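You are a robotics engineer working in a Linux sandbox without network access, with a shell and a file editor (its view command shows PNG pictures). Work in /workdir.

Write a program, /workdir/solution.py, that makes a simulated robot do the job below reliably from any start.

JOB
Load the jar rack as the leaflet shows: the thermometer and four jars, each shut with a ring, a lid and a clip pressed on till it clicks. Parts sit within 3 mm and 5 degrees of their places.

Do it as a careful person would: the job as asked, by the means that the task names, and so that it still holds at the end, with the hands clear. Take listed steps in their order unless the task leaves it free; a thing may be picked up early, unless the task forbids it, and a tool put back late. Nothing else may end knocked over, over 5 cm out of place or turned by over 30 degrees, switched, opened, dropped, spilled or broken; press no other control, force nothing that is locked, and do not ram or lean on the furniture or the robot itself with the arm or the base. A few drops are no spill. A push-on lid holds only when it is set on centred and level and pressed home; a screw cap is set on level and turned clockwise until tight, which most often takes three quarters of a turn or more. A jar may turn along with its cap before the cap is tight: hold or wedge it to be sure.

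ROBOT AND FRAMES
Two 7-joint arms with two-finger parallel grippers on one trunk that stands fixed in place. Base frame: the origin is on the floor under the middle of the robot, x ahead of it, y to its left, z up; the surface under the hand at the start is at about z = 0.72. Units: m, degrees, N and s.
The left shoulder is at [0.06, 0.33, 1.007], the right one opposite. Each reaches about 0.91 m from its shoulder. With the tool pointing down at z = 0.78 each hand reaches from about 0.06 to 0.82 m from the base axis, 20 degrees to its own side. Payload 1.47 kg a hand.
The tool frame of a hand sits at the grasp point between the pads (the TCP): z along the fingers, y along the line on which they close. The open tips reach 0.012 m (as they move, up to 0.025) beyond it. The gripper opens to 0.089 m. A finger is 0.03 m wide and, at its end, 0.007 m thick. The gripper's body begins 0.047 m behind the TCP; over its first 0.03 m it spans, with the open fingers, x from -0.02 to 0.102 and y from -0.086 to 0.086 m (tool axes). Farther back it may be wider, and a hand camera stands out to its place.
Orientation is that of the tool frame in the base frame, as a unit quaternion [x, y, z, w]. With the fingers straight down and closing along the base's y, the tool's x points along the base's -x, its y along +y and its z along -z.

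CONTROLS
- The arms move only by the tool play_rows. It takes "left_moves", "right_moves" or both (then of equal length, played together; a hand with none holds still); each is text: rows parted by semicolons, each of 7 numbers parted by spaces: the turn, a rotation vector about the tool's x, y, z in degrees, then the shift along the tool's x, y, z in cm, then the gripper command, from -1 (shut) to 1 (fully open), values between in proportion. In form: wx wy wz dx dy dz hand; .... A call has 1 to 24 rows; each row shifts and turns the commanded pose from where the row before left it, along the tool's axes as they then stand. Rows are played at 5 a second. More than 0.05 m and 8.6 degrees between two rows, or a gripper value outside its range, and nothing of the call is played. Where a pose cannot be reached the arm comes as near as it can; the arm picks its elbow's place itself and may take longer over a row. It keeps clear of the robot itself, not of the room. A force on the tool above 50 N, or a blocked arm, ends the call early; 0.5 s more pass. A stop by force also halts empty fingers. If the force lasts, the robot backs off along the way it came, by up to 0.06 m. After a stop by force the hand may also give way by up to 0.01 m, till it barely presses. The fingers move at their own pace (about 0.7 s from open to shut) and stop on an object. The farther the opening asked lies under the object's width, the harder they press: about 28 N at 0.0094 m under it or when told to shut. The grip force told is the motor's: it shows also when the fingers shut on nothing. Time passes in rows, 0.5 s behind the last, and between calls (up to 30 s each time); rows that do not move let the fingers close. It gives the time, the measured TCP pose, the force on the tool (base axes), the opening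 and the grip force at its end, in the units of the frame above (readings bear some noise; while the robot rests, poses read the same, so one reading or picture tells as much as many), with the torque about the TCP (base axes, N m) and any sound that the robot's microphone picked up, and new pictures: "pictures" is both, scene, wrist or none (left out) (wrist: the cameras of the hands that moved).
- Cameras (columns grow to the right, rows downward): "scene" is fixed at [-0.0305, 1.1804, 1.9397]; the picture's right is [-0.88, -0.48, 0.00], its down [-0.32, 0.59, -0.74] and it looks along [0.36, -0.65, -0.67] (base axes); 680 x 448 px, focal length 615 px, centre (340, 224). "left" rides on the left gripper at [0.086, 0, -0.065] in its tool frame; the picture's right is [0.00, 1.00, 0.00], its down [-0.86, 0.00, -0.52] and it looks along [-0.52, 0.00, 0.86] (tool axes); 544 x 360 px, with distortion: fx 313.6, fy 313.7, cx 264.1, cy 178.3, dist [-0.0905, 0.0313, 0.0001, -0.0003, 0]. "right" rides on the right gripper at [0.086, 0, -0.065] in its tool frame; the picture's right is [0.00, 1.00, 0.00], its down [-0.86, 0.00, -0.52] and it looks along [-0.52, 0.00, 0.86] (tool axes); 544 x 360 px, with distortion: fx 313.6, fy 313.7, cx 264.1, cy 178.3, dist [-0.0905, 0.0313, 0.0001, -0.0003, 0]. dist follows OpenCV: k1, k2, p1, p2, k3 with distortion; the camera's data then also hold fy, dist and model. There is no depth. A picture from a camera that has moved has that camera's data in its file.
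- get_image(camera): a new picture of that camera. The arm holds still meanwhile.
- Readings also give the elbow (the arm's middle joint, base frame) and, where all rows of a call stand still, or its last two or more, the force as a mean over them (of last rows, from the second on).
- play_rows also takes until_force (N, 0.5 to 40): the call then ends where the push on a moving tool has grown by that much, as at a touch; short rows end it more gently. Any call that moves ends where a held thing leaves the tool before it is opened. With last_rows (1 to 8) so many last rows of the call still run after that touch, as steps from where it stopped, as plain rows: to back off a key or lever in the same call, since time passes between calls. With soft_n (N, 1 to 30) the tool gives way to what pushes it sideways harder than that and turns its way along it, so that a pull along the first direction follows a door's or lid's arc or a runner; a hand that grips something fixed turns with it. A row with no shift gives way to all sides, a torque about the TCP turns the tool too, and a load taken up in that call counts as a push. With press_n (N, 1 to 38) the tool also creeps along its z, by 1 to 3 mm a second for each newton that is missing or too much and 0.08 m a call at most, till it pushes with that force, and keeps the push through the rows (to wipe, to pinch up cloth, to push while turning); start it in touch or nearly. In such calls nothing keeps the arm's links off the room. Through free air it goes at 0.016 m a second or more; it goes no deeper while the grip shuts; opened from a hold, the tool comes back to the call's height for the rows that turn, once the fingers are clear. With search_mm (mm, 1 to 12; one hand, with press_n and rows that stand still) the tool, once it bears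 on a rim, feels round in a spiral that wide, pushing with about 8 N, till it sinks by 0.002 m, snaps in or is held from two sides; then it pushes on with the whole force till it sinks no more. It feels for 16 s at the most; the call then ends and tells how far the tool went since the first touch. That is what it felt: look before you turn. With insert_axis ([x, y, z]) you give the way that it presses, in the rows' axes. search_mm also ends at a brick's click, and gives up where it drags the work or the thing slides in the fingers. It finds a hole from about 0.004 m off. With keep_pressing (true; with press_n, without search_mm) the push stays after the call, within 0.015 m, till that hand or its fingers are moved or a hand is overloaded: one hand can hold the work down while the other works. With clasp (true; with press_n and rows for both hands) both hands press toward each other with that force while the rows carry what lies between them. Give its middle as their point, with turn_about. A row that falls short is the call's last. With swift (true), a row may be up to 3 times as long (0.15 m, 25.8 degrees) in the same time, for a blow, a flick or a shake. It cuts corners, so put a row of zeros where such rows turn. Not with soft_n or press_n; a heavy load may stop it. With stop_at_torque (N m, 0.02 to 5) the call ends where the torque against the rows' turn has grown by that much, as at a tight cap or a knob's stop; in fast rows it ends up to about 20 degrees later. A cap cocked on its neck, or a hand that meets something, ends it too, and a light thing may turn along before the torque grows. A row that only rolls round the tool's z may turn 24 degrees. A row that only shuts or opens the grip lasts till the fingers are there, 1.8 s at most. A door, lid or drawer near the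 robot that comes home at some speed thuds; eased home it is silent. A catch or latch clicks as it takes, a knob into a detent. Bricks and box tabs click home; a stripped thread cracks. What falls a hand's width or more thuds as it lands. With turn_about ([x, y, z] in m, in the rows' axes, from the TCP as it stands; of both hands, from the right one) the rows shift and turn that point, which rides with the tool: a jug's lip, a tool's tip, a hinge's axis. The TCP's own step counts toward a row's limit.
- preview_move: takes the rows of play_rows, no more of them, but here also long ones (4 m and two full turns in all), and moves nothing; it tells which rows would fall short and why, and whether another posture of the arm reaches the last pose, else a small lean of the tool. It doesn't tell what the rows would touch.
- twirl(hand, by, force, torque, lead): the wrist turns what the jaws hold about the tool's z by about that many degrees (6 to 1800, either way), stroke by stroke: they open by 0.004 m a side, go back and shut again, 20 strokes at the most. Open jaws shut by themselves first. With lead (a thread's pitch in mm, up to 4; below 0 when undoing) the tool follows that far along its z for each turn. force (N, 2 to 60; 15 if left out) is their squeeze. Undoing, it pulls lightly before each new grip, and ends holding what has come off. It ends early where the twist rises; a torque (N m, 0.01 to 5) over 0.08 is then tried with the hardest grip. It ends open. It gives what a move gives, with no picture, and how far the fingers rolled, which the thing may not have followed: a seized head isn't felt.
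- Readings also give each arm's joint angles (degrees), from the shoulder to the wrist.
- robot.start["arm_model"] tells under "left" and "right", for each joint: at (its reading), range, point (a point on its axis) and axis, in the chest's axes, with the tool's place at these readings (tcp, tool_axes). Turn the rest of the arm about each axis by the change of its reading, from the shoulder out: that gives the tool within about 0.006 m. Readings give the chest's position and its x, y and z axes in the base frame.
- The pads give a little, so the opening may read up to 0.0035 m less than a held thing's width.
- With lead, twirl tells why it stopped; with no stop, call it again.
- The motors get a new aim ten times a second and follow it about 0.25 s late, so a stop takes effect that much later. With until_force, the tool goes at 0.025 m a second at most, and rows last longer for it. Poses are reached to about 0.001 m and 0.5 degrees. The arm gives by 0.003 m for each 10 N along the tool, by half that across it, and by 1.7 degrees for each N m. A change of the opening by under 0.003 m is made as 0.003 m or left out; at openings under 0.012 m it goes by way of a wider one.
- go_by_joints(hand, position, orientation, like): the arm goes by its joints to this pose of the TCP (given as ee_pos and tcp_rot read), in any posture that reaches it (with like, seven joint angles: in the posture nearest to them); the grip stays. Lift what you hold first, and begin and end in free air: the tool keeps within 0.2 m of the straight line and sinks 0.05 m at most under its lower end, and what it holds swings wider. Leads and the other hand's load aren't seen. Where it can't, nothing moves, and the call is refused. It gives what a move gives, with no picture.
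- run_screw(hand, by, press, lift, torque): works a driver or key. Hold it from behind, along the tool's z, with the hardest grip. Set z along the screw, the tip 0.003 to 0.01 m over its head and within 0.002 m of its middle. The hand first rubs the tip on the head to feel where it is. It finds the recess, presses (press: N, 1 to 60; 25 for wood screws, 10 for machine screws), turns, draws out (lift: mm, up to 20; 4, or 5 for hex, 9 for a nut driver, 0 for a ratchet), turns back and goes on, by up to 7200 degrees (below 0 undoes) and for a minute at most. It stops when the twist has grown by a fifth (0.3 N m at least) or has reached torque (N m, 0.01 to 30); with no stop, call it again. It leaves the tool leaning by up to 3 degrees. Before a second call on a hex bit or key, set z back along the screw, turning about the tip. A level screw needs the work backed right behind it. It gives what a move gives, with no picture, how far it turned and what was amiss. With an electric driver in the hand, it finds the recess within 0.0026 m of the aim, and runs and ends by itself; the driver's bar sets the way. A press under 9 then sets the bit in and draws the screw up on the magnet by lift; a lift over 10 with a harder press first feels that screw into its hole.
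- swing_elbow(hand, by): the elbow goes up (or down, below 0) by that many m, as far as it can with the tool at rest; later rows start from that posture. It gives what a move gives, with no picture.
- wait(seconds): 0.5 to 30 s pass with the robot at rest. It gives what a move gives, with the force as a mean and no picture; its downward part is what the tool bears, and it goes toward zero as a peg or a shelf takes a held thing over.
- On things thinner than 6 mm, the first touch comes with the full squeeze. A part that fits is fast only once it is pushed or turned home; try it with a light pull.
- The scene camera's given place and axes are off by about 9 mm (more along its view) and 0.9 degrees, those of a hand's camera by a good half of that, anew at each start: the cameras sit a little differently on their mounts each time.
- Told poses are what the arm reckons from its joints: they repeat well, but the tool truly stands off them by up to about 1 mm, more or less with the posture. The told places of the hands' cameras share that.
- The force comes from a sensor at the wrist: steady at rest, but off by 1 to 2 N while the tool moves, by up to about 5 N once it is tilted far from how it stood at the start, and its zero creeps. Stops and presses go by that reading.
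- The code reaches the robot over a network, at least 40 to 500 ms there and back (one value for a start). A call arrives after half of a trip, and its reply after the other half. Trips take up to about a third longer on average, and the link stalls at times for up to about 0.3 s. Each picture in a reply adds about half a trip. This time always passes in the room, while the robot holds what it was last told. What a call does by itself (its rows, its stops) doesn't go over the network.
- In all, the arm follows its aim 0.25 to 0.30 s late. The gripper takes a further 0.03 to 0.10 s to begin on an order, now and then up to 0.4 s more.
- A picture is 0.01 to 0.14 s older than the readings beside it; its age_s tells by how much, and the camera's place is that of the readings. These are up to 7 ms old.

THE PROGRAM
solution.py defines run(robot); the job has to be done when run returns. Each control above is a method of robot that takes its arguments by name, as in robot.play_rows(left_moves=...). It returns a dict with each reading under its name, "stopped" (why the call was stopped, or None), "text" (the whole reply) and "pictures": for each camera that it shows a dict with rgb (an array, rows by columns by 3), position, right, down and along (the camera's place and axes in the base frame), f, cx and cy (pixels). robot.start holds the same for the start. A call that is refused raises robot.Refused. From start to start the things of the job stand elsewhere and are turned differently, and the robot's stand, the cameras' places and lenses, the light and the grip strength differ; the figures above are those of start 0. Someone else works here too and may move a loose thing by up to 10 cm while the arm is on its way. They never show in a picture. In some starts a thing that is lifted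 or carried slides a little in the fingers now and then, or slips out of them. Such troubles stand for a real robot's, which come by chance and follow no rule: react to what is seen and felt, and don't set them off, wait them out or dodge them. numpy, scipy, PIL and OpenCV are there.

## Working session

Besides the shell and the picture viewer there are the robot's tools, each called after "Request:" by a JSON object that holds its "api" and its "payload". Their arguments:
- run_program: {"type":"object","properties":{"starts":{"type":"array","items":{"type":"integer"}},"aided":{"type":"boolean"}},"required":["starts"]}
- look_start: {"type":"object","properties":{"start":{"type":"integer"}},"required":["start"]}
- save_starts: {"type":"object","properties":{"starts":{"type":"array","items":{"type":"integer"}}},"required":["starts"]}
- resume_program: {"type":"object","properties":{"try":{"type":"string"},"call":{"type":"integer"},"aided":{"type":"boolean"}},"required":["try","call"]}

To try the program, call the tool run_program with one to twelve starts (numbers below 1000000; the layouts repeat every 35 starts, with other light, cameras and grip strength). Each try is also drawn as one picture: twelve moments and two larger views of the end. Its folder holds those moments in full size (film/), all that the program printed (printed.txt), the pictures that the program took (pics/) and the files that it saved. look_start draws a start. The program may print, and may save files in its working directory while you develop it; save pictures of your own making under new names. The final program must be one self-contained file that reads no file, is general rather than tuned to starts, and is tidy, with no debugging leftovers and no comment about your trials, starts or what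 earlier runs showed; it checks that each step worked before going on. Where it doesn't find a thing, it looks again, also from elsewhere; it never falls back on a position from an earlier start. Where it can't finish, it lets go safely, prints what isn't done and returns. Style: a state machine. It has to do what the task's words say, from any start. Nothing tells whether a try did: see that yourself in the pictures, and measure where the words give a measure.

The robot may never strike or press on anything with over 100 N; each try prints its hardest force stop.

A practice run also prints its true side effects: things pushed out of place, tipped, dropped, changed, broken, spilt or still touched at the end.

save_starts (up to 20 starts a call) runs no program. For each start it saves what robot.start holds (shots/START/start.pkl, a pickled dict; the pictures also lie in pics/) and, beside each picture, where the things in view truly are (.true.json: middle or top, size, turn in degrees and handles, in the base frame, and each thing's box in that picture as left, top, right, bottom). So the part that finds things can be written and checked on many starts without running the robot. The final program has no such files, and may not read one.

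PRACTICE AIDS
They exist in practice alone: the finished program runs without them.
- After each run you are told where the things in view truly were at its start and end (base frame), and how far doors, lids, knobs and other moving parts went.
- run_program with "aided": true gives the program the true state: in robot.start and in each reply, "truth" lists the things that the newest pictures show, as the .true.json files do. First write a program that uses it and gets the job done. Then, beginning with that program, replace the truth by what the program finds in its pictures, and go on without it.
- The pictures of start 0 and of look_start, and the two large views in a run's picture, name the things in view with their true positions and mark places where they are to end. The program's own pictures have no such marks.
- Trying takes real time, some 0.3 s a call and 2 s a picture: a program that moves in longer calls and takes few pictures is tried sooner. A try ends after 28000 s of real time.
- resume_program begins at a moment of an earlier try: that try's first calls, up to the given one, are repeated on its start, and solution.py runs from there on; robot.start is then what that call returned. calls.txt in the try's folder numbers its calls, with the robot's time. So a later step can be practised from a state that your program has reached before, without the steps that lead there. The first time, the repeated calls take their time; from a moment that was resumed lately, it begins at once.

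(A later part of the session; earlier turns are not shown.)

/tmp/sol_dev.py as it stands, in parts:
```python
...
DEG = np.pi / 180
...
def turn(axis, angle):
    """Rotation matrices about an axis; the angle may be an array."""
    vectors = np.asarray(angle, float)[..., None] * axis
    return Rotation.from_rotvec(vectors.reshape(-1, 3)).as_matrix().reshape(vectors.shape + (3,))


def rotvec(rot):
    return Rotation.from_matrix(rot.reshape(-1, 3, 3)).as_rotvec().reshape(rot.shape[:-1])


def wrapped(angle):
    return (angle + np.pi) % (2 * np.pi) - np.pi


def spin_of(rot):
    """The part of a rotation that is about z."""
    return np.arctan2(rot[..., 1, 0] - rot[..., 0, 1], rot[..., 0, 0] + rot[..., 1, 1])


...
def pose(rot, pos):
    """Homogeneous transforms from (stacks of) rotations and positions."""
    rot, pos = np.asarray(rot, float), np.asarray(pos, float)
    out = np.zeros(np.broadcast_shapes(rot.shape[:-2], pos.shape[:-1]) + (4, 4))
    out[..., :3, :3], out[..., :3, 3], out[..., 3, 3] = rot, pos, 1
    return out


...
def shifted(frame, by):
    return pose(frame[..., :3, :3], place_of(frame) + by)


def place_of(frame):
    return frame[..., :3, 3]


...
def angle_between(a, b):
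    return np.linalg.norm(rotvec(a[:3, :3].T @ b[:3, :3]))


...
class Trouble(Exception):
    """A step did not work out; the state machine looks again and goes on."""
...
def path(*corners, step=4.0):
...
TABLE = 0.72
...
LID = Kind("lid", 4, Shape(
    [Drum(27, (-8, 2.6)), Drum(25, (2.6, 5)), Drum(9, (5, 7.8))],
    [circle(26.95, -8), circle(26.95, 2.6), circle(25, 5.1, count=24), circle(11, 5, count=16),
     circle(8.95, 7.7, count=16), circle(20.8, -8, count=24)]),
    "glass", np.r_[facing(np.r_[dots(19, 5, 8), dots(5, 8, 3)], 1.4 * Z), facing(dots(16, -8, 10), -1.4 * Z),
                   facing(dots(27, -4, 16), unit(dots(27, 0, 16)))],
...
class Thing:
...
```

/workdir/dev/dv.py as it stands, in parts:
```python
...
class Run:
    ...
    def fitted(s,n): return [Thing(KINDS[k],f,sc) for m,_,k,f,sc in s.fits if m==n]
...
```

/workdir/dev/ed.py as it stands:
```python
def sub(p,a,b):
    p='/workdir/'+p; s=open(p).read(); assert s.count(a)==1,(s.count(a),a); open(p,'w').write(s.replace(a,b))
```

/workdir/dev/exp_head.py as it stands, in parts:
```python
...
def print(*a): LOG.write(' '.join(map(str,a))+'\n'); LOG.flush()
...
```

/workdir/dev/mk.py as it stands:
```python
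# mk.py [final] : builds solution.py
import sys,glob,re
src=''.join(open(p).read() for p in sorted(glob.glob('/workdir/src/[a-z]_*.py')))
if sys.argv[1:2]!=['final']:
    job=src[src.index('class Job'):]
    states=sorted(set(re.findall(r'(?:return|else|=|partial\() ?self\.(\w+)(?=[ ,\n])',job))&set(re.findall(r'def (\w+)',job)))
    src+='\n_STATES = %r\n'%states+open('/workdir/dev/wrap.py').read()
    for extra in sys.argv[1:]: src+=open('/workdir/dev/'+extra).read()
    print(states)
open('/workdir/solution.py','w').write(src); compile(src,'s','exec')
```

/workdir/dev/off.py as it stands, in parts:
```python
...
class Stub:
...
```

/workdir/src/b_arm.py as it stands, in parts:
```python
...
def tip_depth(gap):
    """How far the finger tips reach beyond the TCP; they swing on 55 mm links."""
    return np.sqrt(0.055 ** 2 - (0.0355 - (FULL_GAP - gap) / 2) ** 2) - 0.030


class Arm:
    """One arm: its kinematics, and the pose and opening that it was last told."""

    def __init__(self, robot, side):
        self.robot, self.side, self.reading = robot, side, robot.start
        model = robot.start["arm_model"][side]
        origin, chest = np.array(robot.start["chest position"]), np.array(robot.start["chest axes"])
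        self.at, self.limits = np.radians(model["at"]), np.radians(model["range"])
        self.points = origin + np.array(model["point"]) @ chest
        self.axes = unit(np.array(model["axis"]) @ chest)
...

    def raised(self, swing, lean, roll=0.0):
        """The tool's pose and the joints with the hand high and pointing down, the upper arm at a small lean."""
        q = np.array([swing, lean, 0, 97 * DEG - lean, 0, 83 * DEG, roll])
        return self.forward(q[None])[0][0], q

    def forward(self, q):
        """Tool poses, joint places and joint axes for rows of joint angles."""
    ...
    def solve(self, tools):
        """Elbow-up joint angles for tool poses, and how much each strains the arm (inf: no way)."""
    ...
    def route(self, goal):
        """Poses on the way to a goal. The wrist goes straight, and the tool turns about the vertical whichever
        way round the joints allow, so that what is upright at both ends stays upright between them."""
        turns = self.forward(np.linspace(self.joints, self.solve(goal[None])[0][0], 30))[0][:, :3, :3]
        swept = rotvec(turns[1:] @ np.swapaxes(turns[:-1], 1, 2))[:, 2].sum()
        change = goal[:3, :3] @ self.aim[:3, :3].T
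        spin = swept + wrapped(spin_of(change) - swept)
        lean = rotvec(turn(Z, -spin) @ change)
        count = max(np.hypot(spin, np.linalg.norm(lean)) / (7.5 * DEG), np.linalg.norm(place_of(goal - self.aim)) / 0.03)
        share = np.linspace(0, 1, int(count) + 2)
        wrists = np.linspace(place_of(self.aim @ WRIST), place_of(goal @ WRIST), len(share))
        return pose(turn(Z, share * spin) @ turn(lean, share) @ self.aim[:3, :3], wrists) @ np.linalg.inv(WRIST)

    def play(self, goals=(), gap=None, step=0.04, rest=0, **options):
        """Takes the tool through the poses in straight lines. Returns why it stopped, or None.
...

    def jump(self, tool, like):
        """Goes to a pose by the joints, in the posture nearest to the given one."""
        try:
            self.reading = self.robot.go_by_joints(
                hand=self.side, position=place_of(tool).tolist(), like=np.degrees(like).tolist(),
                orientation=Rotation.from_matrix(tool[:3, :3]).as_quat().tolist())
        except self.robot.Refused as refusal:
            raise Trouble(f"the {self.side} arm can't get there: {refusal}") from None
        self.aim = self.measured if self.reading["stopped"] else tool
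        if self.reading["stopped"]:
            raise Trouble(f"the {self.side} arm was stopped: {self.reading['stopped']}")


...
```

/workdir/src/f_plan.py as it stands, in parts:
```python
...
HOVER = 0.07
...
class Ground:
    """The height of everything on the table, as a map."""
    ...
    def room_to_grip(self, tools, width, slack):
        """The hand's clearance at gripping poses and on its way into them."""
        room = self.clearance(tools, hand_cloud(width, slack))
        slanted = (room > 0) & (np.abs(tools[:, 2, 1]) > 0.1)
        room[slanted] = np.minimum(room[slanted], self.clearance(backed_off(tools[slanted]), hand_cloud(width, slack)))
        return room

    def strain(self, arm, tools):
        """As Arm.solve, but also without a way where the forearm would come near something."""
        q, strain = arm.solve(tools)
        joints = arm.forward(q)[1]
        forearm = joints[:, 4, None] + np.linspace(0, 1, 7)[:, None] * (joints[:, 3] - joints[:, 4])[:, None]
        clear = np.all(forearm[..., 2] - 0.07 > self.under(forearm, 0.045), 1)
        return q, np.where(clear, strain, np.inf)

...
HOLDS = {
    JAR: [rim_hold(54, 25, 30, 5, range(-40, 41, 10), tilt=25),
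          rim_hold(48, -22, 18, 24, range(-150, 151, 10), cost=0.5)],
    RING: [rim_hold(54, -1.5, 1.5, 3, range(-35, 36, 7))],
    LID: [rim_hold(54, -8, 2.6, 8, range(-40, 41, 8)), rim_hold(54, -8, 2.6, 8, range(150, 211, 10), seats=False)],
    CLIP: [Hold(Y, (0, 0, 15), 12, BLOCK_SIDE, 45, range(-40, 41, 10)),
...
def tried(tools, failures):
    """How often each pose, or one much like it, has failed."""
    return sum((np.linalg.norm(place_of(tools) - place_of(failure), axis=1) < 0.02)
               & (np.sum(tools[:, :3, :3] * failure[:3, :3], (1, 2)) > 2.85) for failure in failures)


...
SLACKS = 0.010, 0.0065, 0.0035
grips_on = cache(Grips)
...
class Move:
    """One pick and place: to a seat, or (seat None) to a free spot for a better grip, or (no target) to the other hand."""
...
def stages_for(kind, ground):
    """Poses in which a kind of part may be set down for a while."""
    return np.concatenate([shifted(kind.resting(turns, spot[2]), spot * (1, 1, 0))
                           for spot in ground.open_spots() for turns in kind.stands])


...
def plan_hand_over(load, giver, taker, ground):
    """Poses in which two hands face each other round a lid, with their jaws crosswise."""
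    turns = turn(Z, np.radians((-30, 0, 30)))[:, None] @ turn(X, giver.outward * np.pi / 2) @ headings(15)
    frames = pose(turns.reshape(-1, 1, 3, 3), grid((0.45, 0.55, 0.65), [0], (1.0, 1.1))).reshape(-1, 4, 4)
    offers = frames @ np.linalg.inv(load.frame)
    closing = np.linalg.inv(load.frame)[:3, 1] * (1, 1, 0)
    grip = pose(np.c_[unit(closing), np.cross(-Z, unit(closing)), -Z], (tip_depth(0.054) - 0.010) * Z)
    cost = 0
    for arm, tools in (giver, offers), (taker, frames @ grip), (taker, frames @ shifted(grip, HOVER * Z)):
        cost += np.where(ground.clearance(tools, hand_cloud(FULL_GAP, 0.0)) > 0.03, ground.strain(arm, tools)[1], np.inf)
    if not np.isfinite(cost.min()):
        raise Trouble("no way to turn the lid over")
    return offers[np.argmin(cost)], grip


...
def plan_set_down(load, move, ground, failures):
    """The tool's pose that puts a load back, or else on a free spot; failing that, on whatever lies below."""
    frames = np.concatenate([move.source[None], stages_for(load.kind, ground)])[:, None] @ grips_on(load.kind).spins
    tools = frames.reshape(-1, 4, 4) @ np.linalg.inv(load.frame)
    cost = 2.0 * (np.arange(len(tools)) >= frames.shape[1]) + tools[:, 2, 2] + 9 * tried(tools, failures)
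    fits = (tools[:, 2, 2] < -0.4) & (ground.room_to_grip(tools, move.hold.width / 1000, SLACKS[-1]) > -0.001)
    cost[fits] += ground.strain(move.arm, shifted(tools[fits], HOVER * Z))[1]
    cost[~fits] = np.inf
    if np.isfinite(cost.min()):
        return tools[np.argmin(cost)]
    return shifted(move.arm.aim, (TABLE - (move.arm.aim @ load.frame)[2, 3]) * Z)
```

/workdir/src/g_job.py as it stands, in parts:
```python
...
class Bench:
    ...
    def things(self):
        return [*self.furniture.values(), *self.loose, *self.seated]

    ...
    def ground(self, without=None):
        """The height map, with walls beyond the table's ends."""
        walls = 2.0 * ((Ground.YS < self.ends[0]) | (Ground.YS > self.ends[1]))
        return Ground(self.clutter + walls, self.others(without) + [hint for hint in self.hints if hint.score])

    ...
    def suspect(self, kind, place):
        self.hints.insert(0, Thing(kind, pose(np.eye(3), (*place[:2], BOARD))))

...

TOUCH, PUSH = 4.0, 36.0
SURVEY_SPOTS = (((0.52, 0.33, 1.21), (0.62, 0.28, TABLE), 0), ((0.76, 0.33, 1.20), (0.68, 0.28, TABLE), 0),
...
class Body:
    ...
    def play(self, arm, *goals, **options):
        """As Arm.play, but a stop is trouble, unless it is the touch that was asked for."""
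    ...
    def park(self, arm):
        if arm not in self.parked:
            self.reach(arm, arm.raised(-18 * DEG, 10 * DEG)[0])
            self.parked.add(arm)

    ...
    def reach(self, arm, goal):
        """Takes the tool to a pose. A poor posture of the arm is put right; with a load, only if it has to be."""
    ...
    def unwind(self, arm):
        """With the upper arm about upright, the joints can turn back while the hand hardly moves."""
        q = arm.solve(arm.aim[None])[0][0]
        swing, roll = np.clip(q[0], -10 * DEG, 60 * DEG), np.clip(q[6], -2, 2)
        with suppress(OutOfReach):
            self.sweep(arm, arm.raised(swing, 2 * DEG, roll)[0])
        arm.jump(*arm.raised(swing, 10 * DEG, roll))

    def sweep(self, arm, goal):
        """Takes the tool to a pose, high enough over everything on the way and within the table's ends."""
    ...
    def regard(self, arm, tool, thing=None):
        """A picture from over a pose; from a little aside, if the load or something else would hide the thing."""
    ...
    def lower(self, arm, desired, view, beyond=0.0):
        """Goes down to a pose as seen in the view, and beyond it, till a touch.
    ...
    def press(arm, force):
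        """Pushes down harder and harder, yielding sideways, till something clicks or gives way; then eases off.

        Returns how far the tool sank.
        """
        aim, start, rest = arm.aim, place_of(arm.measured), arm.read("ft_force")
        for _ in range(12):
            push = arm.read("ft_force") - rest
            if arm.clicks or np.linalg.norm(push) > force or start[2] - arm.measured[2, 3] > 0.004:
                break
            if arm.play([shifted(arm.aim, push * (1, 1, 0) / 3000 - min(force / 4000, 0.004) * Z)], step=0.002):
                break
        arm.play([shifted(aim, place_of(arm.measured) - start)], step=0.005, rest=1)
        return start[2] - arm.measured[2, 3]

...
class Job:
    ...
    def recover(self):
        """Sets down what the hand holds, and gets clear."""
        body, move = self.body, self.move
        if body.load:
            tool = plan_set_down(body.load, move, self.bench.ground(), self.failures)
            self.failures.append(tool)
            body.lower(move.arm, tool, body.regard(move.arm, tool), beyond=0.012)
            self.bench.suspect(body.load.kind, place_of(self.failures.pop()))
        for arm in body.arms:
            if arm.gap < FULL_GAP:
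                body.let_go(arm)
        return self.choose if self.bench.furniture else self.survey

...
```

```bash
cd /workdir; python - <<'E'
import sys; sys.path.insert(0,'dev')
from ed import sub
sub('src/b_arm.py','''    def raised(self, swing, lean, roll=0.0):
        """The tool's pose and the joints with the hand high and pointing down, the upper arm at a small lean."""
        q = np.array([swing, lean, 0, 97 * DEG - lean, 0, 83 * DEG, roll])
        return self.forward(q[None])[0][0], q
''','''    def tool_at(self, q):
        return self.forward(q[None])[0][0]
''')
sub('src/b_arm.py','''class Arm:
''','''def raised(swing, lean, roll=0.0):
    """Joint angles with the hand high and pointing down, and the upper arm at a small lean."""
    return np.array([swing, lean, 0, 97 * DEG - lean, 0, 83 * DEG, roll])


class Arm:
''')
sub('src/b_arm.py','''        """Poses on the way to a goal. The wrist goes straight, and the tool turns about the vertical whichever
        way round the joints allow, so that what is upright at both ends stays upright between them."""
        turns = self.forward(np.linspace(self.joints, self.solve(goal[None])[0][0], 30))[0][:, :3, :3]
        swept = rotvec(turns[1:] @ np.swapaxes(turns[:-1], 1, 2))[:, 2].sum()
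        change = goal[:3, :3] @ self.aim[:3, :3].T
        spin = swept + wrapped(spin_of(change) - swept)
        lean = rotvec(turn(Z, -spin) @ change)
        count = max(np.hypot(spin, np.linalg.norm(lean)) / (7.5 * DEG), np.linalg.norm(place_of(goal - self.aim)) / 0.03)
        share = np.linspace(0, 1, int(count) + 2)
''','''        """Poses on the way to a goal. The wrist goes straight, and the tool turns about the vertical whichever
        way round the joints allow, so that what is upright at both ends stays upright between them.
        To and from a level tool the joints turn evenly instead, which keeps the wrist from flipping."""
        tools = self.forward(np.linspace(self.joints, self.solve(goal[None])[0][0], 30))[0]
        if max(self.aim[2, 2], goal[2, 2]) > -0.1 and angle_between(self.aim, goal) > 45 * DEG:
            return tools
        swept = rotvec(tools[1:, :3, :3] @ np.swapaxes(tools[:-1, :3, :3], 1, 2))[:, 2].sum()
        change = goal[:3, :3] @ self.aim[:3, :3].T
        spin = swept + wrapped(spin_of(change) - swept)
        lean = rotvec(turn(Z, -spin) @ change)
        angle, distance = np.hypot(spin, np.linalg.norm(lean)), np.linalg.norm(place_of(goal - self.aim))
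        share = np.linspace(0, 1, 2 + int(max(angle / (7.5 * DEG), distance / 0.03)))
''')
sub('src/b_arm.py','''    def jump(self, tool, like):
        """Goes to a pose by the joints, in the posture nearest to the given one."""
        try:
            self.reading = self.robot.go_by_joints(
                hand=self.side, position=place_of(tool).tolist(), like=np.degrees(like).tolist(),
                orientation=Rotation.from_matrix(tool[:3, :3]).as_quat().tolist())
        except self.robot.Refused as refusal:
            raise Trouble(f"the {self.side} arm can't get there: {refusal}") from None
        self.aim = self.measured if self.reading["stopped"] else tool
        if self.reading["stopped"]:
            raise Trouble(f"the {self.side} arm was stopped: {self.reading['stopped']}")
''','''    def jump(self, q, splits=2):
        """Goes to a posture by the joints; where the robot finds no way, by way of the posture halfway there."""
        tool = self.tool_at(q)
        try:
            self.reading = self.robot.go_by_joints(
                hand=self.side, position=place_of(tool).tolist(), like=np.degrees(q).tolist(),
                orientation=Rotation.from_matrix(tool[:3, :3]).as_quat().tolist())
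        except self.robot.Refused as refusal:
            if not splits:
                raise Trouble(f"the {self.side} arm can't get there: {refusal}") from None
            self.jump((self.joints + q) / 2, splits - 1)
            self.jump(q, splits - 1)
        self.aim = self.measured if self.reading["stopped"] else tool
        if self.reading["stopped"]:
            raise Trouble(f"the {self.side} arm was stopped: {self.reading['stopped']}")
''')
sub('src/g_job.py','self.reach(arm, arm.raised(-18 * DEG, 10 * DEG)[0])','self.reach(arm, arm.tool_at(raised(-18 * DEG, 10 * DEG)))')
sub('src/g_job.py','''            self.sweep(arm, arm.raised(swing, 2 * DEG, roll)[0])
        arm.jump(*arm.raised(swing, 10 * DEG, roll))''','''            self.sweep(arm, arm.tool_at(raised(swing, 2 * DEG, roll)))
        arm.jump(raised(swing, 10 * DEG, roll))''')
sub('src/f_plan.py','(tip_depth(0.054) - 0.010) * Z)','(tip_depth(0.054) - 0.0055) * Z)')
sub('src/f_plan.py','''    """The tool's pose that puts a load back, or else on a free spot; failing that, on whatever lies below."""
    frames = np.concatenate([move.source[None], stages_for(load.kind, ground)])[:, None] @ grips_on(load.kind).spins
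    tools = frames.reshape(-1, 4, 4) @ np.linalg.inv(load.frame)
    cost = 2.0 * (np.arange(len(tools)) >= frames.shape[1]) + tools[:, 2, 2] + 9 * tried(tools, failures)
    fits = (tools[:, 2, 2] < -0.4) & (ground.room_to_grip(tools, move.hold.width / 1000, SLACKS[-1]) > -0.001)
    cost[fits] += ground.strain(move.arm, shifted(tools[fits], HOVER * Z))[1]
    cost[~fits] = np.inf
    if np.isfinite(cost.min()):
        return tools[np.argmin(cost)]
    return shifted(move.arm.aim, (TABLE - (move.arm.aim @ load.frame)[2, 3]) * Z)''','''    """The tool's pose that puts a load back, or else on a free spot; or None."""
    frames = np.concatenate([move.source[None], stages_for(load.kind, ground)])[:, None] @ grips_on(load.kind).spins
    tools, width = frames.reshape(-1, 4, 4) @ np.linalg.inv(load.frame), move.hold.width / 1000
    cost = 2.0 * (np.arange(len(tools)) >= frames.shape[1]) + tools[:, 2, 2] + 9 * tried(tools, failures)
    cost += 6 * (ground.room_to_grip(tools, width, SLACKS[-1]) < -0.001)
    fits = (tools[:, 2, 2] < -0.4) & (ground.room_to_grip(shifted(tools, 0.015 * Z), width, SLACKS[-1]) > 0)
    cost[fits] += ground.strain(move.arm, shifted(tools[fits], HOVER * Z))[1]
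    cost[~fits] = np.inf
    return tools[np.argmin(cost)] if np.isfinite(cost.min()) else None''')
sub('src/g_job.py','''        """Sets down what the hand holds, and gets clear."""
        body, move = self.body, self.move
        if body.load:
            tool = plan_set_down(body.load, move, self.bench.ground(), self.failures)
            self.failures.append(tool)
            body.lower(move.arm, tool, body.regard(move.arm, tool), beyond=0.012)
            self.bench.suspect(body.load.kind, place_of(self.failures.pop()))
''','''        """Sets down what the hand holds, at the worst right where it is, and gets clear."""
        body, move = self.body, self.move
        if body.load:
            tool = plan_set_down(body.load, move, self.bench.ground(), self.failures) if self.streak < 9 else None
            if tool is None:
                body.play(move.arm, shifted(move.arm.aim, (TABLE - move.arm.aim[2, 3]) * Z), until_force=TOUCH)
            else:
                self.failures.append(tool)
                body.lower(move.arm, tool, body.regard(move.arm, tool), beyond=0.012)
                self.failures.pop()
            self.bench.suspect(body.load.kind, place_of(move.arm.aim))
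''')
E
grep -n "raised" dev/*.py | head; cat > /tmp/ho.py <<'E'
r=Run('029_start59')
st=Stub(59)
arms=[Arm(st,s) for s in ('left','right')]
L,R=arms
for n,q0 in ((41,[56,12,-47,134,14,38,120]),(84,[-27,10,36,134,-10,38,-127])):
    lid=r.fitted(n)[-1]
    aim=r.pics[n]['aim']; tool=pose(aim[:3,:3],[0.4942,0.2613,0.7492])
    load=Thing(LID,np.linalg.inv(tool)@lid.frame)
    g=Ground(TABLE,r.things(n))
    offer,grip=plan_hand_over(load,L,R,g)
    L.aim=shifted(tool,.07*Z); L.reading=dict(L.reading); L.reading['left_joint angles']=q0
    way=L.route(offer); print(np.round(1000*place_of(way)[::4]).T)
    q=raised(-18*DEG,10*DEG); R.aim=R.tool_at(q); R.reading=dict(R.reading); R.reading['right_joint angles']=q/DEG
    way=R.route(offer@load.frame@shifted(grip,HOVER*Z)); print(np.round(1000*place_of(way)[::4]).T)
    m=Move(lid,R,HOLDS[LID][1],None,lid.frame)
    t=plan_set_down(Thing(LID,np.linalg.inv(grip)),m,g,[]); print(np.round(1000*t))
    R.aim=offer@load.frame@grip; R.reading['right_joint angles']=R.solve(R.aim[None])[0][0]/DEG
    way=R.route(shifted(t,.07*Z)); print(np.round(1000*place_of(way)[::4]).T)
E
dev/r < /tmp/ho.py
```

```text
[[497. 507. 518. 531. 549. 573. 604. 640.]
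 [262. 235. 197. 153. 107.  64.  32.  20.]
 [819. 818. 817. 822. 838. 868. 916. 981.]]
[[ 562.  581.  593.  603.  611.  620.  632.  646.]
 [-493. -422. -352. -285. -224. -171. -127.  -93.]
 [1075. 1039. 1014. 1000.  994.  994.  997. 1000.]]
[[ -939.  -344.     0.   308.]
 [ -344.   939.     0.   287.]
 [    0.     0. -1000.   744.]
 [    0.     0.     0.  1000.]]
[[ 650.  589.  529.  476.  430.  392.  356.  319.]
 [ -16.   55.  107.  144.  174.  203.  236.  276.]
 [1000.  955.  912.  874.  844.  823.  813.  813.]]
[[496. 501. 508. 522. 544. 572. 606. 642.]
 [261. 235. 200. 159. 118.  80.  48.  26.]
 [820. 822. 829. 845. 869. 902. 942. 988.]]
[[ 562.  581.  593.  603.  611.  620.  632.  646.]
 [-493. -422. -352. -285. -224. -171. -127.  -93.]
 [1075. 1039. 1014. 1000.  994.  994.  997. 1000.]]
[[ -934.  -357.     0.   308.]
 [ -357.   934.     0.   287.]
 [    0.     0. -1000.   744.]
 [    0.     0.     0.  1000.]]
[[ 650.  589.  529.  476.  430.  392.  356.  319.]
 [ -16.   55.  107.  144.  174.  203.  236.  276.]
 [1000.  955.  912.  874.  844.  823.  813.  813.]]
```

```bash
cd /workdir; python dev/mk.py resume.py
```

```text
['carry', 'choose', 'comb', 'finish', 'grasp', 'hand_over', 'inspect', 'press_home', 'put', 'recover', 'sort_out', 'survey', 'verify']
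```

Request:
{"api": "resume_program", "payload": {"try": "025_start59", "call": 279, "aided": true}}

```text
start 59: the program ran to its end; ended at 1323 s after 352 calls; force stops 0; side effects: none; picture: runs/030_start59/film.png
truly, at the start (base frame, m): jar rack middle [0.697, -0.064, 0.751], turned 94.0 degrees; cherry jar middle [0.671, -0.418, 0.769], turned 90.0 degrees; rubber sealing ring middle [0.756, -0.428, 0.74], turned 90.0 degrees; glass jar lid middle [0.723, 0.122, 0.737], turned 90.0 degrees; cherry jar middle [0.661, -0.315, 0.769], turned 18.0 degrees; rubber sealing ring middle [0.756, -0.365, 0.74], turned 90.0 degrees; glass jar lid middle [0.723, 0.207, 0.737], turned 90.0 degrees; cherry jar middle [0.578, -0.447, 0.769], turned 159.0 degrees; rubber sealing ring middle [0.756, -0.302, 0.74], turned 90.0 degrees; glass jar lid middle [0.584, 0.114, 0.737], turned 55.0 degrees; cherry jar middle [0.545, -0.354, 0.769], turned -46.0 degrees; rubber sealing ring middle [0.756, -0.239, 0.74], turned 90.0 degrees; glass jar lid middle [0.542, 0.201, 0.736], turned 7.0 degrees; preserving thermometer middle [0.601, -0.243, 0.798], turned 90.0 degrees; spring clip middle [0.789, 0.248, 0.735], turned -144.0 degrees; spring clip middle [0.765, 0.359, 0.732], turned -82.0 degrees
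truly, at the end (base frame, m): jar rack middle [0.697, -0.064, 0.751], turned 94.0 degrees; cherry jar middle [0.736, -0.019, 0.769], turned 125.0 degrees; rubber sealing ring middle [0.743, -0.105, 0.8], turned 142.0 degrees; glass jar lid middle [0.657, -0.108, 0.81], turned 60.0 degrees; cherry jar middle [0.743, -0.104, 0.769], turned 38.0 degrees; rubber sealing ring middle [0.657, -0.109, 0.8], turned 164.0 degrees; glass jar lid middle [0.743, -0.105, 0.81], turned 157.0 degrees; cherry jar middle [0.651, -0.025, 0.769], turned -61.0 degrees; rubber sealing ring middle [0.652, -0.025, 0.8], turned 158.0 degrees; glass jar lid middle [0.736, -0.019, 0.81], turned 10.0 degrees; cherry jar middle [0.657, -0.109, 0.769], turned 75.0 degrees; rubber sealing ring middle [0.736, -0.019, 0.8], turned 78.0 degrees; glass jar lid middle [0.651, -0.025, 0.81], turned 61.0 degrees; preserving thermometer middle [0.696, -0.065, 0.798], turned 95.0 degrees; spring clip middle [0.651, -0.025, 0.81], turned 95.0 degrees; spring clip middle [0.657, -0.109, 0.81], turned 94.0 degrees
Trouble: the fingers did not close on the clip.
Trouble: the clip is not where it was.
The rack is loaded.
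```

```bash
cd /workdir; dev/lg 030_start59 39 400 'look|find_parts' | cut -c1-170 | head -150
```

```text
 refit lid 0.60 (494.3 261.2 727.8) t180.0
 MOVE lid 0.60 (494.3 261.2 727.8) t180.0 left HANDOVER
GRASP #39
 lid 0.43 (493.8 261.1 727.8) t180.0
 #44 [494.8 260.8 749.6] F [-0.5 0.7 -0.2] gap 73.7/74.00 0.10N
 left 0.3
 #45 [494.8 260.7 749.6] F [-0.5 0.6 0.] gap 53.9/44.50 22.90N
HAND_OVER #46
 #49 [650.3 20.6 999.4] F [-1. 0.3 -1.1] gap 53.7/44.50 22.70N
 lid 0.36 (651.1 -1.3 1001.0) t90.6 ERR [1.1 -0.3 -0.] t90 y179.0
 #54 [650.8 -17.8 1000.9] F [0.3 -0.5 0.1] gap 88.9/88.90 0.00N
 #55 [650.8 -17.9 1001.] F [0.1 -0.5 0.2] gap 53.7/44.50 23.50N
RECOVER #57
 #64 [601.5 -391.4 823.6] F [0. -0.5 0.2] gap 53.7/44.50 23.10N
 #65 [602. -391.8 753.7] F [-0.3 -0.4 0.7] gap 53.7/44.50 23.30N !the force on the tool change
 left -0.4 touch
INSPECT #68
INSPECT #72
 refit lid 0.61 (603.0 -390.9 737.0) t0.0 ERR [1. 0.1 -0.] t0 y124.0
 MOVE lid 0.61 (603.0 -390.9 737.0) t0.0 ERR [1. 0.1 -0.] t0 y124.0 right hold 0 0>0 seat 3 [650.6 -24.4 809.7] t0 held [-0. 0. 17.3]
GRASP #76
 lid 0.56 (602.7 -390.9 737.0) t0.0 ERR [0.7 0.1 -0.] t0 y124.0
 #81 [601.9 -390.7 755.5] F [0. -0.4 0.4] gap 73.9/74.00 0.20N
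 left 0.5
 #82 [602. -390.6 755.9] F [-0.3 -0.1 1.2] gap 53.9/44.50 22.90N
CARRY #83
 lid 0.48 (649.7 -24.4 876.4) t0.4 ERR [0.7 0.6 -0.6] t0 y62.0
 lid 0.48 (649.7 -24.3 876.5) t0.7 ERR [0.7 0.7 -0.5] t0 y62.0
 load [-0.5 -0.1 17.9] change [-0.5 -0.1 0.7] [-0.3 0.5 0.]
 rack 0.45 (697.5 -64.3 720.0) t0.0 y94.5 ERR [0.5 -0.3 -31.] t0 y94.0
 jar 0.59 (651.7 -24.1 769.0) t0.0 ERR [0.7 -0.1 0.] t0 y-61.0
 ring 0.60 (652.2 -23.6 800.5) t0.0 ERR [0.2 0.4 0.5] t0 y158.0
PUT #85
 #86 [651.6 -24.4 895.4] F [-0.1 -0.5 -0.1] gap 53.9/44.50 22.30N
 #87 [652. -23.6 829.1] F [0.1 -0.5 0.7] gap 53.9/44.50 22.70N !the force on the tool change
 left 0.9 touch
VERIFY #90
 lid 0.48 (651.7 -24.9 809.7) t0.0 ERR [0.7 0.1 -0.3] t0 y61.0
 lid 0.49 (651.6 -25.0 809.6) t1.0 ERR [0.6 -0. -0.4] t0 y61.0
INSPECT #92
 refit clip 0.70 (556.3 323.5 735.0) t90.0 y57.7
INSPECT #97
 refit clip 0.70 (657.1 211.2 735.0) t90.0 y52.1
INSPECT #101
 refit clip 0.63 (790.2 247.5 735.0) t90.0 y-143.8 ERR [1.2 -0.5 -0.] t90 y-144.0
INSPECT #105
 refit clip 0.57 (765.7 359.5 731.7) t87.2 y-81.7 ERR [0.7 0.5 -0.3] t89 y-82.0
 MOVE clip 0.70 (657.1 211.2 735.0) t90.0 y52.1 left hold 2 0>0 seat None [440. 352.5 726.] t90 held [0. -15. 22.9]
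GRASP #109
 clip 0.68 (657.1 211.8 735.0) t90.0 y52.1
 #114 [669.2 202.6 758.5] F [-0.2 0.7 0.3] gap 31.9/32.40 0.10N
 left -0.4
 TROUBLE the fingers did not close on the clip
RECOVER #115
INSPECT #118
INSPECT #122
 refit clip 0.72 (628.1 118.3 735.0) t90.0 y48.5
 MOVE clip 0.72 (628.1 118.3 735.0) t90.0 y48.5 left hold 2 0>0 seat None [440. 352.5 726.] t90 held [0. -15. 22.9]
GRASP #126
 clip 0.69 (628.3 118.8 735.0) t90.0 y48.5
 #131 [639.6 108.4 759.1] F [-0.1 0.7 0.2] gap 32.3/32.40 0.10N
 left 0.3
 #132 [639.6 108.4 759.2] F [-0.2 0.7 0.3] gap 12.8/2.90 25.40N
CARRY #133
 clip 0.72 (438.1 351.9 793.2) t90.9 y29.1
 clip 0.71 (438.2 351.9 793.2) t90.4 y29.0
 load [-0.3 -15.6 23.5] change [-0.3 -0.6 0.6] [0.2 -0. 0.6]
PUT #135
 #136 [448.2 340.2 818.9] F [-0.1 0.6 0.] gap 12.8/2.90 25.10N
 #137 [448.3 340. 750.5] F [0. 0.6 0.2] gap 12.8/2.90 25.00N !touch
 left -0.2 touch
VERIFY #140
 clip 0.70 (440.7 353.1 726.0) t90.0 y30.3
 clip 0.72 (440.5 353.0 725.6) t90.7 y30.3
 MOVE clip 0.70 (440.7 353.1 726.0) t90.0 y30.3 left hold 1 60>-30 seat 2 [736.9 -18. 811.] t0 held [-13.5 0. 16.2]
GRASP #142
 #144 swing_elbow 0.04417368440098657 [444.1 346.5 815.9] F [-0.4 0.4 0.6] gap 88.9/0.00 0.10N
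 clip 0.58 (440.3 352.8 726.0) t90.0 y30.7
 #148 [444.2 345.8 746.6] F [-0.2 0.8 0.6] gap 80.1/80.30 0.20N
 left 0.7
 #149 [444.2 345.8 746.6] F [-0.3 0.7 0.8] gap 60.1/50.80 22.50N
CARRY #150
 clip 0.64 (737.5 -17.9 871.2) t1.3 y94.8
 clip 0.67 (738.2 -17.7 870.6) t8.2 y95.1
 load [-9.3 -0. 24.] change [4.2 -0. 7.9] [-0.1 1.2 0.1]
 rack 0.47 (696.4 -63.7 720.0) t0.0 y94.6 ERR [-0.6 0.3 -31.] t0 y94.0
 lid 0.54 (736.4 -18.5 809.7) t0.0 ERR [-0.6 0.5 -0.3] t0 y9.0
PUT #153
 #154 [716.4 -20. 888.] F [0.1 0.8 -0.1] gap 59.6/50.80 22.30N
 #155 [716.3 -20.8 827.6] F [0. 0.7 0.1] gap 59.6/50.80 22.60N !touch
 left 0.3 touch
 #156 [716.9 -21.2 827.1] F [-0.5 1.2 4.4] gap 59.6/50.80 22.70N
 #157 [716.9 -21.1 826.7] F [-1.4 1.7 7.9] gap 59.6/50.80 22.80N
 #158 [716.5 -20.9 826.4] F [-2.8 2.2 12.] gap 59.6/50.80 22.60N
 #159 [716.6 -20.9 826.] F [-3.2 2.6 16.1] gap 60.1/50.80 22.70N
 #160 [716.8 -21. 823.1] F [-1.3 1.4 16.3] gap 60.1/50.80 22.80N
VERIFY #164
 clip 0.57 (736.5 -18.9 811.0) t0.0 y94.5
 clip 0.59 (737.6 -18.8 810.1) t1.7 y94.7
PRESS_HOME #166
 clip 0.35 (737.1 -19.5 811.0) t0.0 y94.8
 #171 [738.4 -17.1 929.] F [0.3 -0.4 0.3] gap 0.0/0.00 22.80N
 #172 [738.4 -17.1 929.] F [0.4 -0.3 0.2] gap 0.0/0.00 23.00N
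 #173 [738.8 -16.7 861.1] F [0. -0.5 0.7] gap 0.0/0.00 23.20N !the force on the tool change
 left 1.3 touch
 #174 [738.8 -16.7 861.] F [0.3 0.1 4.7] gap 0.0/0.00 22.10N
 #175 [739. -16.4 861.] F [-1.9 -1. 8.9] gap 0.0/0.00 21.90N
 #176 [739.3 -16.1 861.] F [-2.7 -2. 13.] gap 0.0/0.00 22.20N
 #177 [739.4 -16.1 861.] F [-3.6 -2.1 16.7] gap 0.0/0.00 22.00N
 #178 [739.2 -16. 860.9] F [-3.5 -2.4 20.2] gap 0.0/0.00 22.00N
 #179 [738.6 -16.6 860.6] F [-2.3 -1.1 23.] gap 0.0/0.00 21.60N
 #180 [738.3 -16.5 859.8] F [-4.2 -2. 27.2] gap 0.0/0.00 22.10N heard: snap
 MOVE clip 0.70 (556.3 323.5 735.0) t90.0 y57.7 left hold 1 0>0 seat None [458. 232.5 726.] t90 held [3. -0. 20.7]
GRASP #183
 clip 0.60 (556.3 323.3 735.0) t90.0 y57.7
 #189 [553.2 324.9 757.4] F [0.2 0.9 0.2] gap 80.1/80.30 0.00N
 left 0.6
 #190 [553.1 324.9 757.4] F [0. 0.9 0.6] gap 60.7/50.80 24.00N
CARRY #191
 clip 0.62 (455.8 232.3 797.1) t90.6 y149.9
 clip 0.64 (456.2 232.8 798.4) t93.5 y150.3
 load [3.7 -0.1 21.5] change [0.7 -0.1 0.7] [-0.1 -0. -0.5]
PUT #193
 #194 [456.2 229.4 820.4] F [0.2 0.9 0.] gap 60.7/50.80 24.50N
 #195 [456.3 228.1 748.6] F [-0.1 0.8 0.5] gap 60.7/50.80 24.20N !touch
 left 0.5 touch
VERIFY #198
 clip 0.66 (458.2 231.6 726.0) t90.0 y149.9
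 clip 0.70 (458.0 231.2 725.3) t91.5 y149.9
 MOVE clip 0.66 (458.2 231.6 726.0) t90.0 y149.9 left hold 1 50>-40 seat 0 [742.7 -103.1 811.] t0 held [-9.9 0. 21.5]
GRASP #200
 #203 swing_elbow 0.18100089754147852 [463.4 242. 817.5] F [-0.1 0.5 0.2] gap 88.4/0.00 0.10N
 clip 0.61 (457.7 231.2 726.0) t90.0 y150.1
 #207 [462.8 240.2 747.4] F [-0.1 0.5 0.2] gap 80.3/80.30 0.10N
 left -0.5
 #208 [462.8 240.3 747.4] F [0. 0.5 0.2] gap 60.1/50.80 23.60N
CARRY #209
 clip 0.64 (741.1 -102.1 881.0) t0.6 y94.5
 clip 0.65 (740.8 -102.1 881.2) t3.9 y94.6
 load [-9.9 -0. 21.2] change [0.1 -0. -0.3] [-0.4 -0.1 0.4]
 rack 0.22 (696.1 -64.4 720.0) t0.0 y94.6 ERR [-0.9 -0.4 -31.] t0 y94.0
 lid 0.49 (742.2 -105.1 809.7) t0.0 ERR [-0.8 -0.1 -0.3] t0 y157.0
PUT #211
 #212 [721.7 -106.5 891.5] F [0.1 0.5 -0.2] gap 60.1/50.80 23.60N
 #213 [722.4 -106.6 821.1] F [0. 0.6 0.8] gap 60.1/50.80 22.70N !touch
 left -0.5 touch
 #214 [722.5 -106.7 821.] F [-0.9 1.2 4.6] gap 60.1/50.80 23.60N
 #215 [722.5 -106.9 820.9] F [-1.9 1.7 8.2] gap 60.1/50.80 23.60N
 #216 [722.6 -107. 820.8] F [-2. 2.1 11.8] gap 60.1/50.80 23.60N
 #217 [722.7 -107. 820.1] F [-2.8 2.9 15.1] gap 60.1/50.80 23.70N
```

View /workdir/runs/030_start59/film.png

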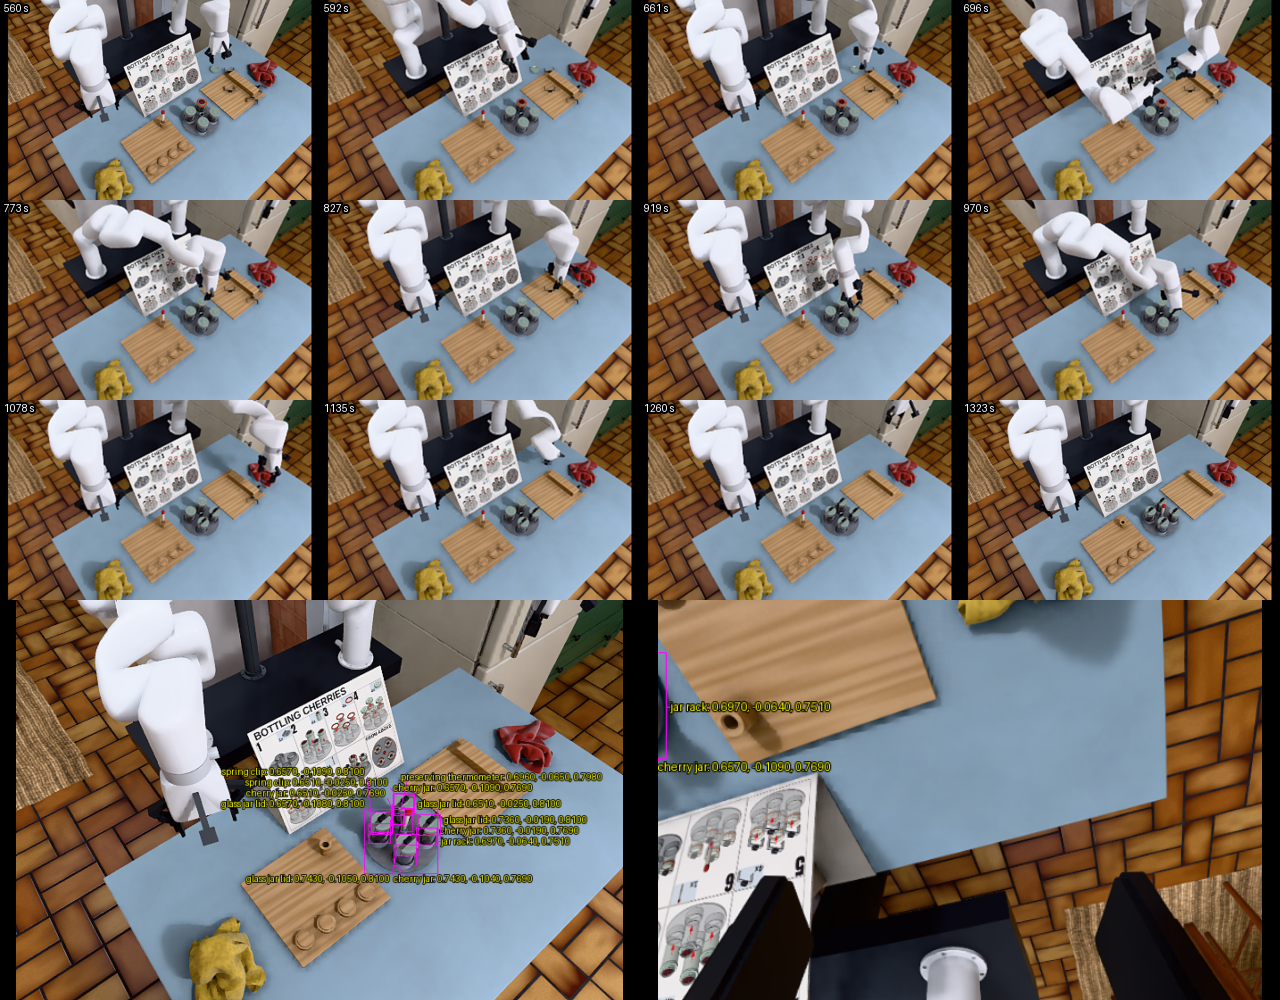

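```bash
cd /workdir; sed -i 's/^TOUCH, PUSH = 4.0, 36.0/TOUCH, PUSH = 4.0, 42.0/' src/g_job.py; sed -i 's/for _ in range(12):\n            push/XX/' src/g_job.py; python - <<'E'
import sys; sys.path.insert(0,'dev')
from ed import sub
sub('src/g_job.py','''        for _ in range(12):
            push''','''        for _ in range(16):
            push''')
E
python dev/mk.py; rm -rf /tmp/src_031; cp -r src /tmp/src_031
```

```text
['carry', 'choose', 'comb', 'finish', 'grasp', 'hand_over', 'inspect', 'press_home', 'put', 'recover', 'sort_out', 'survey', 'verify']
```

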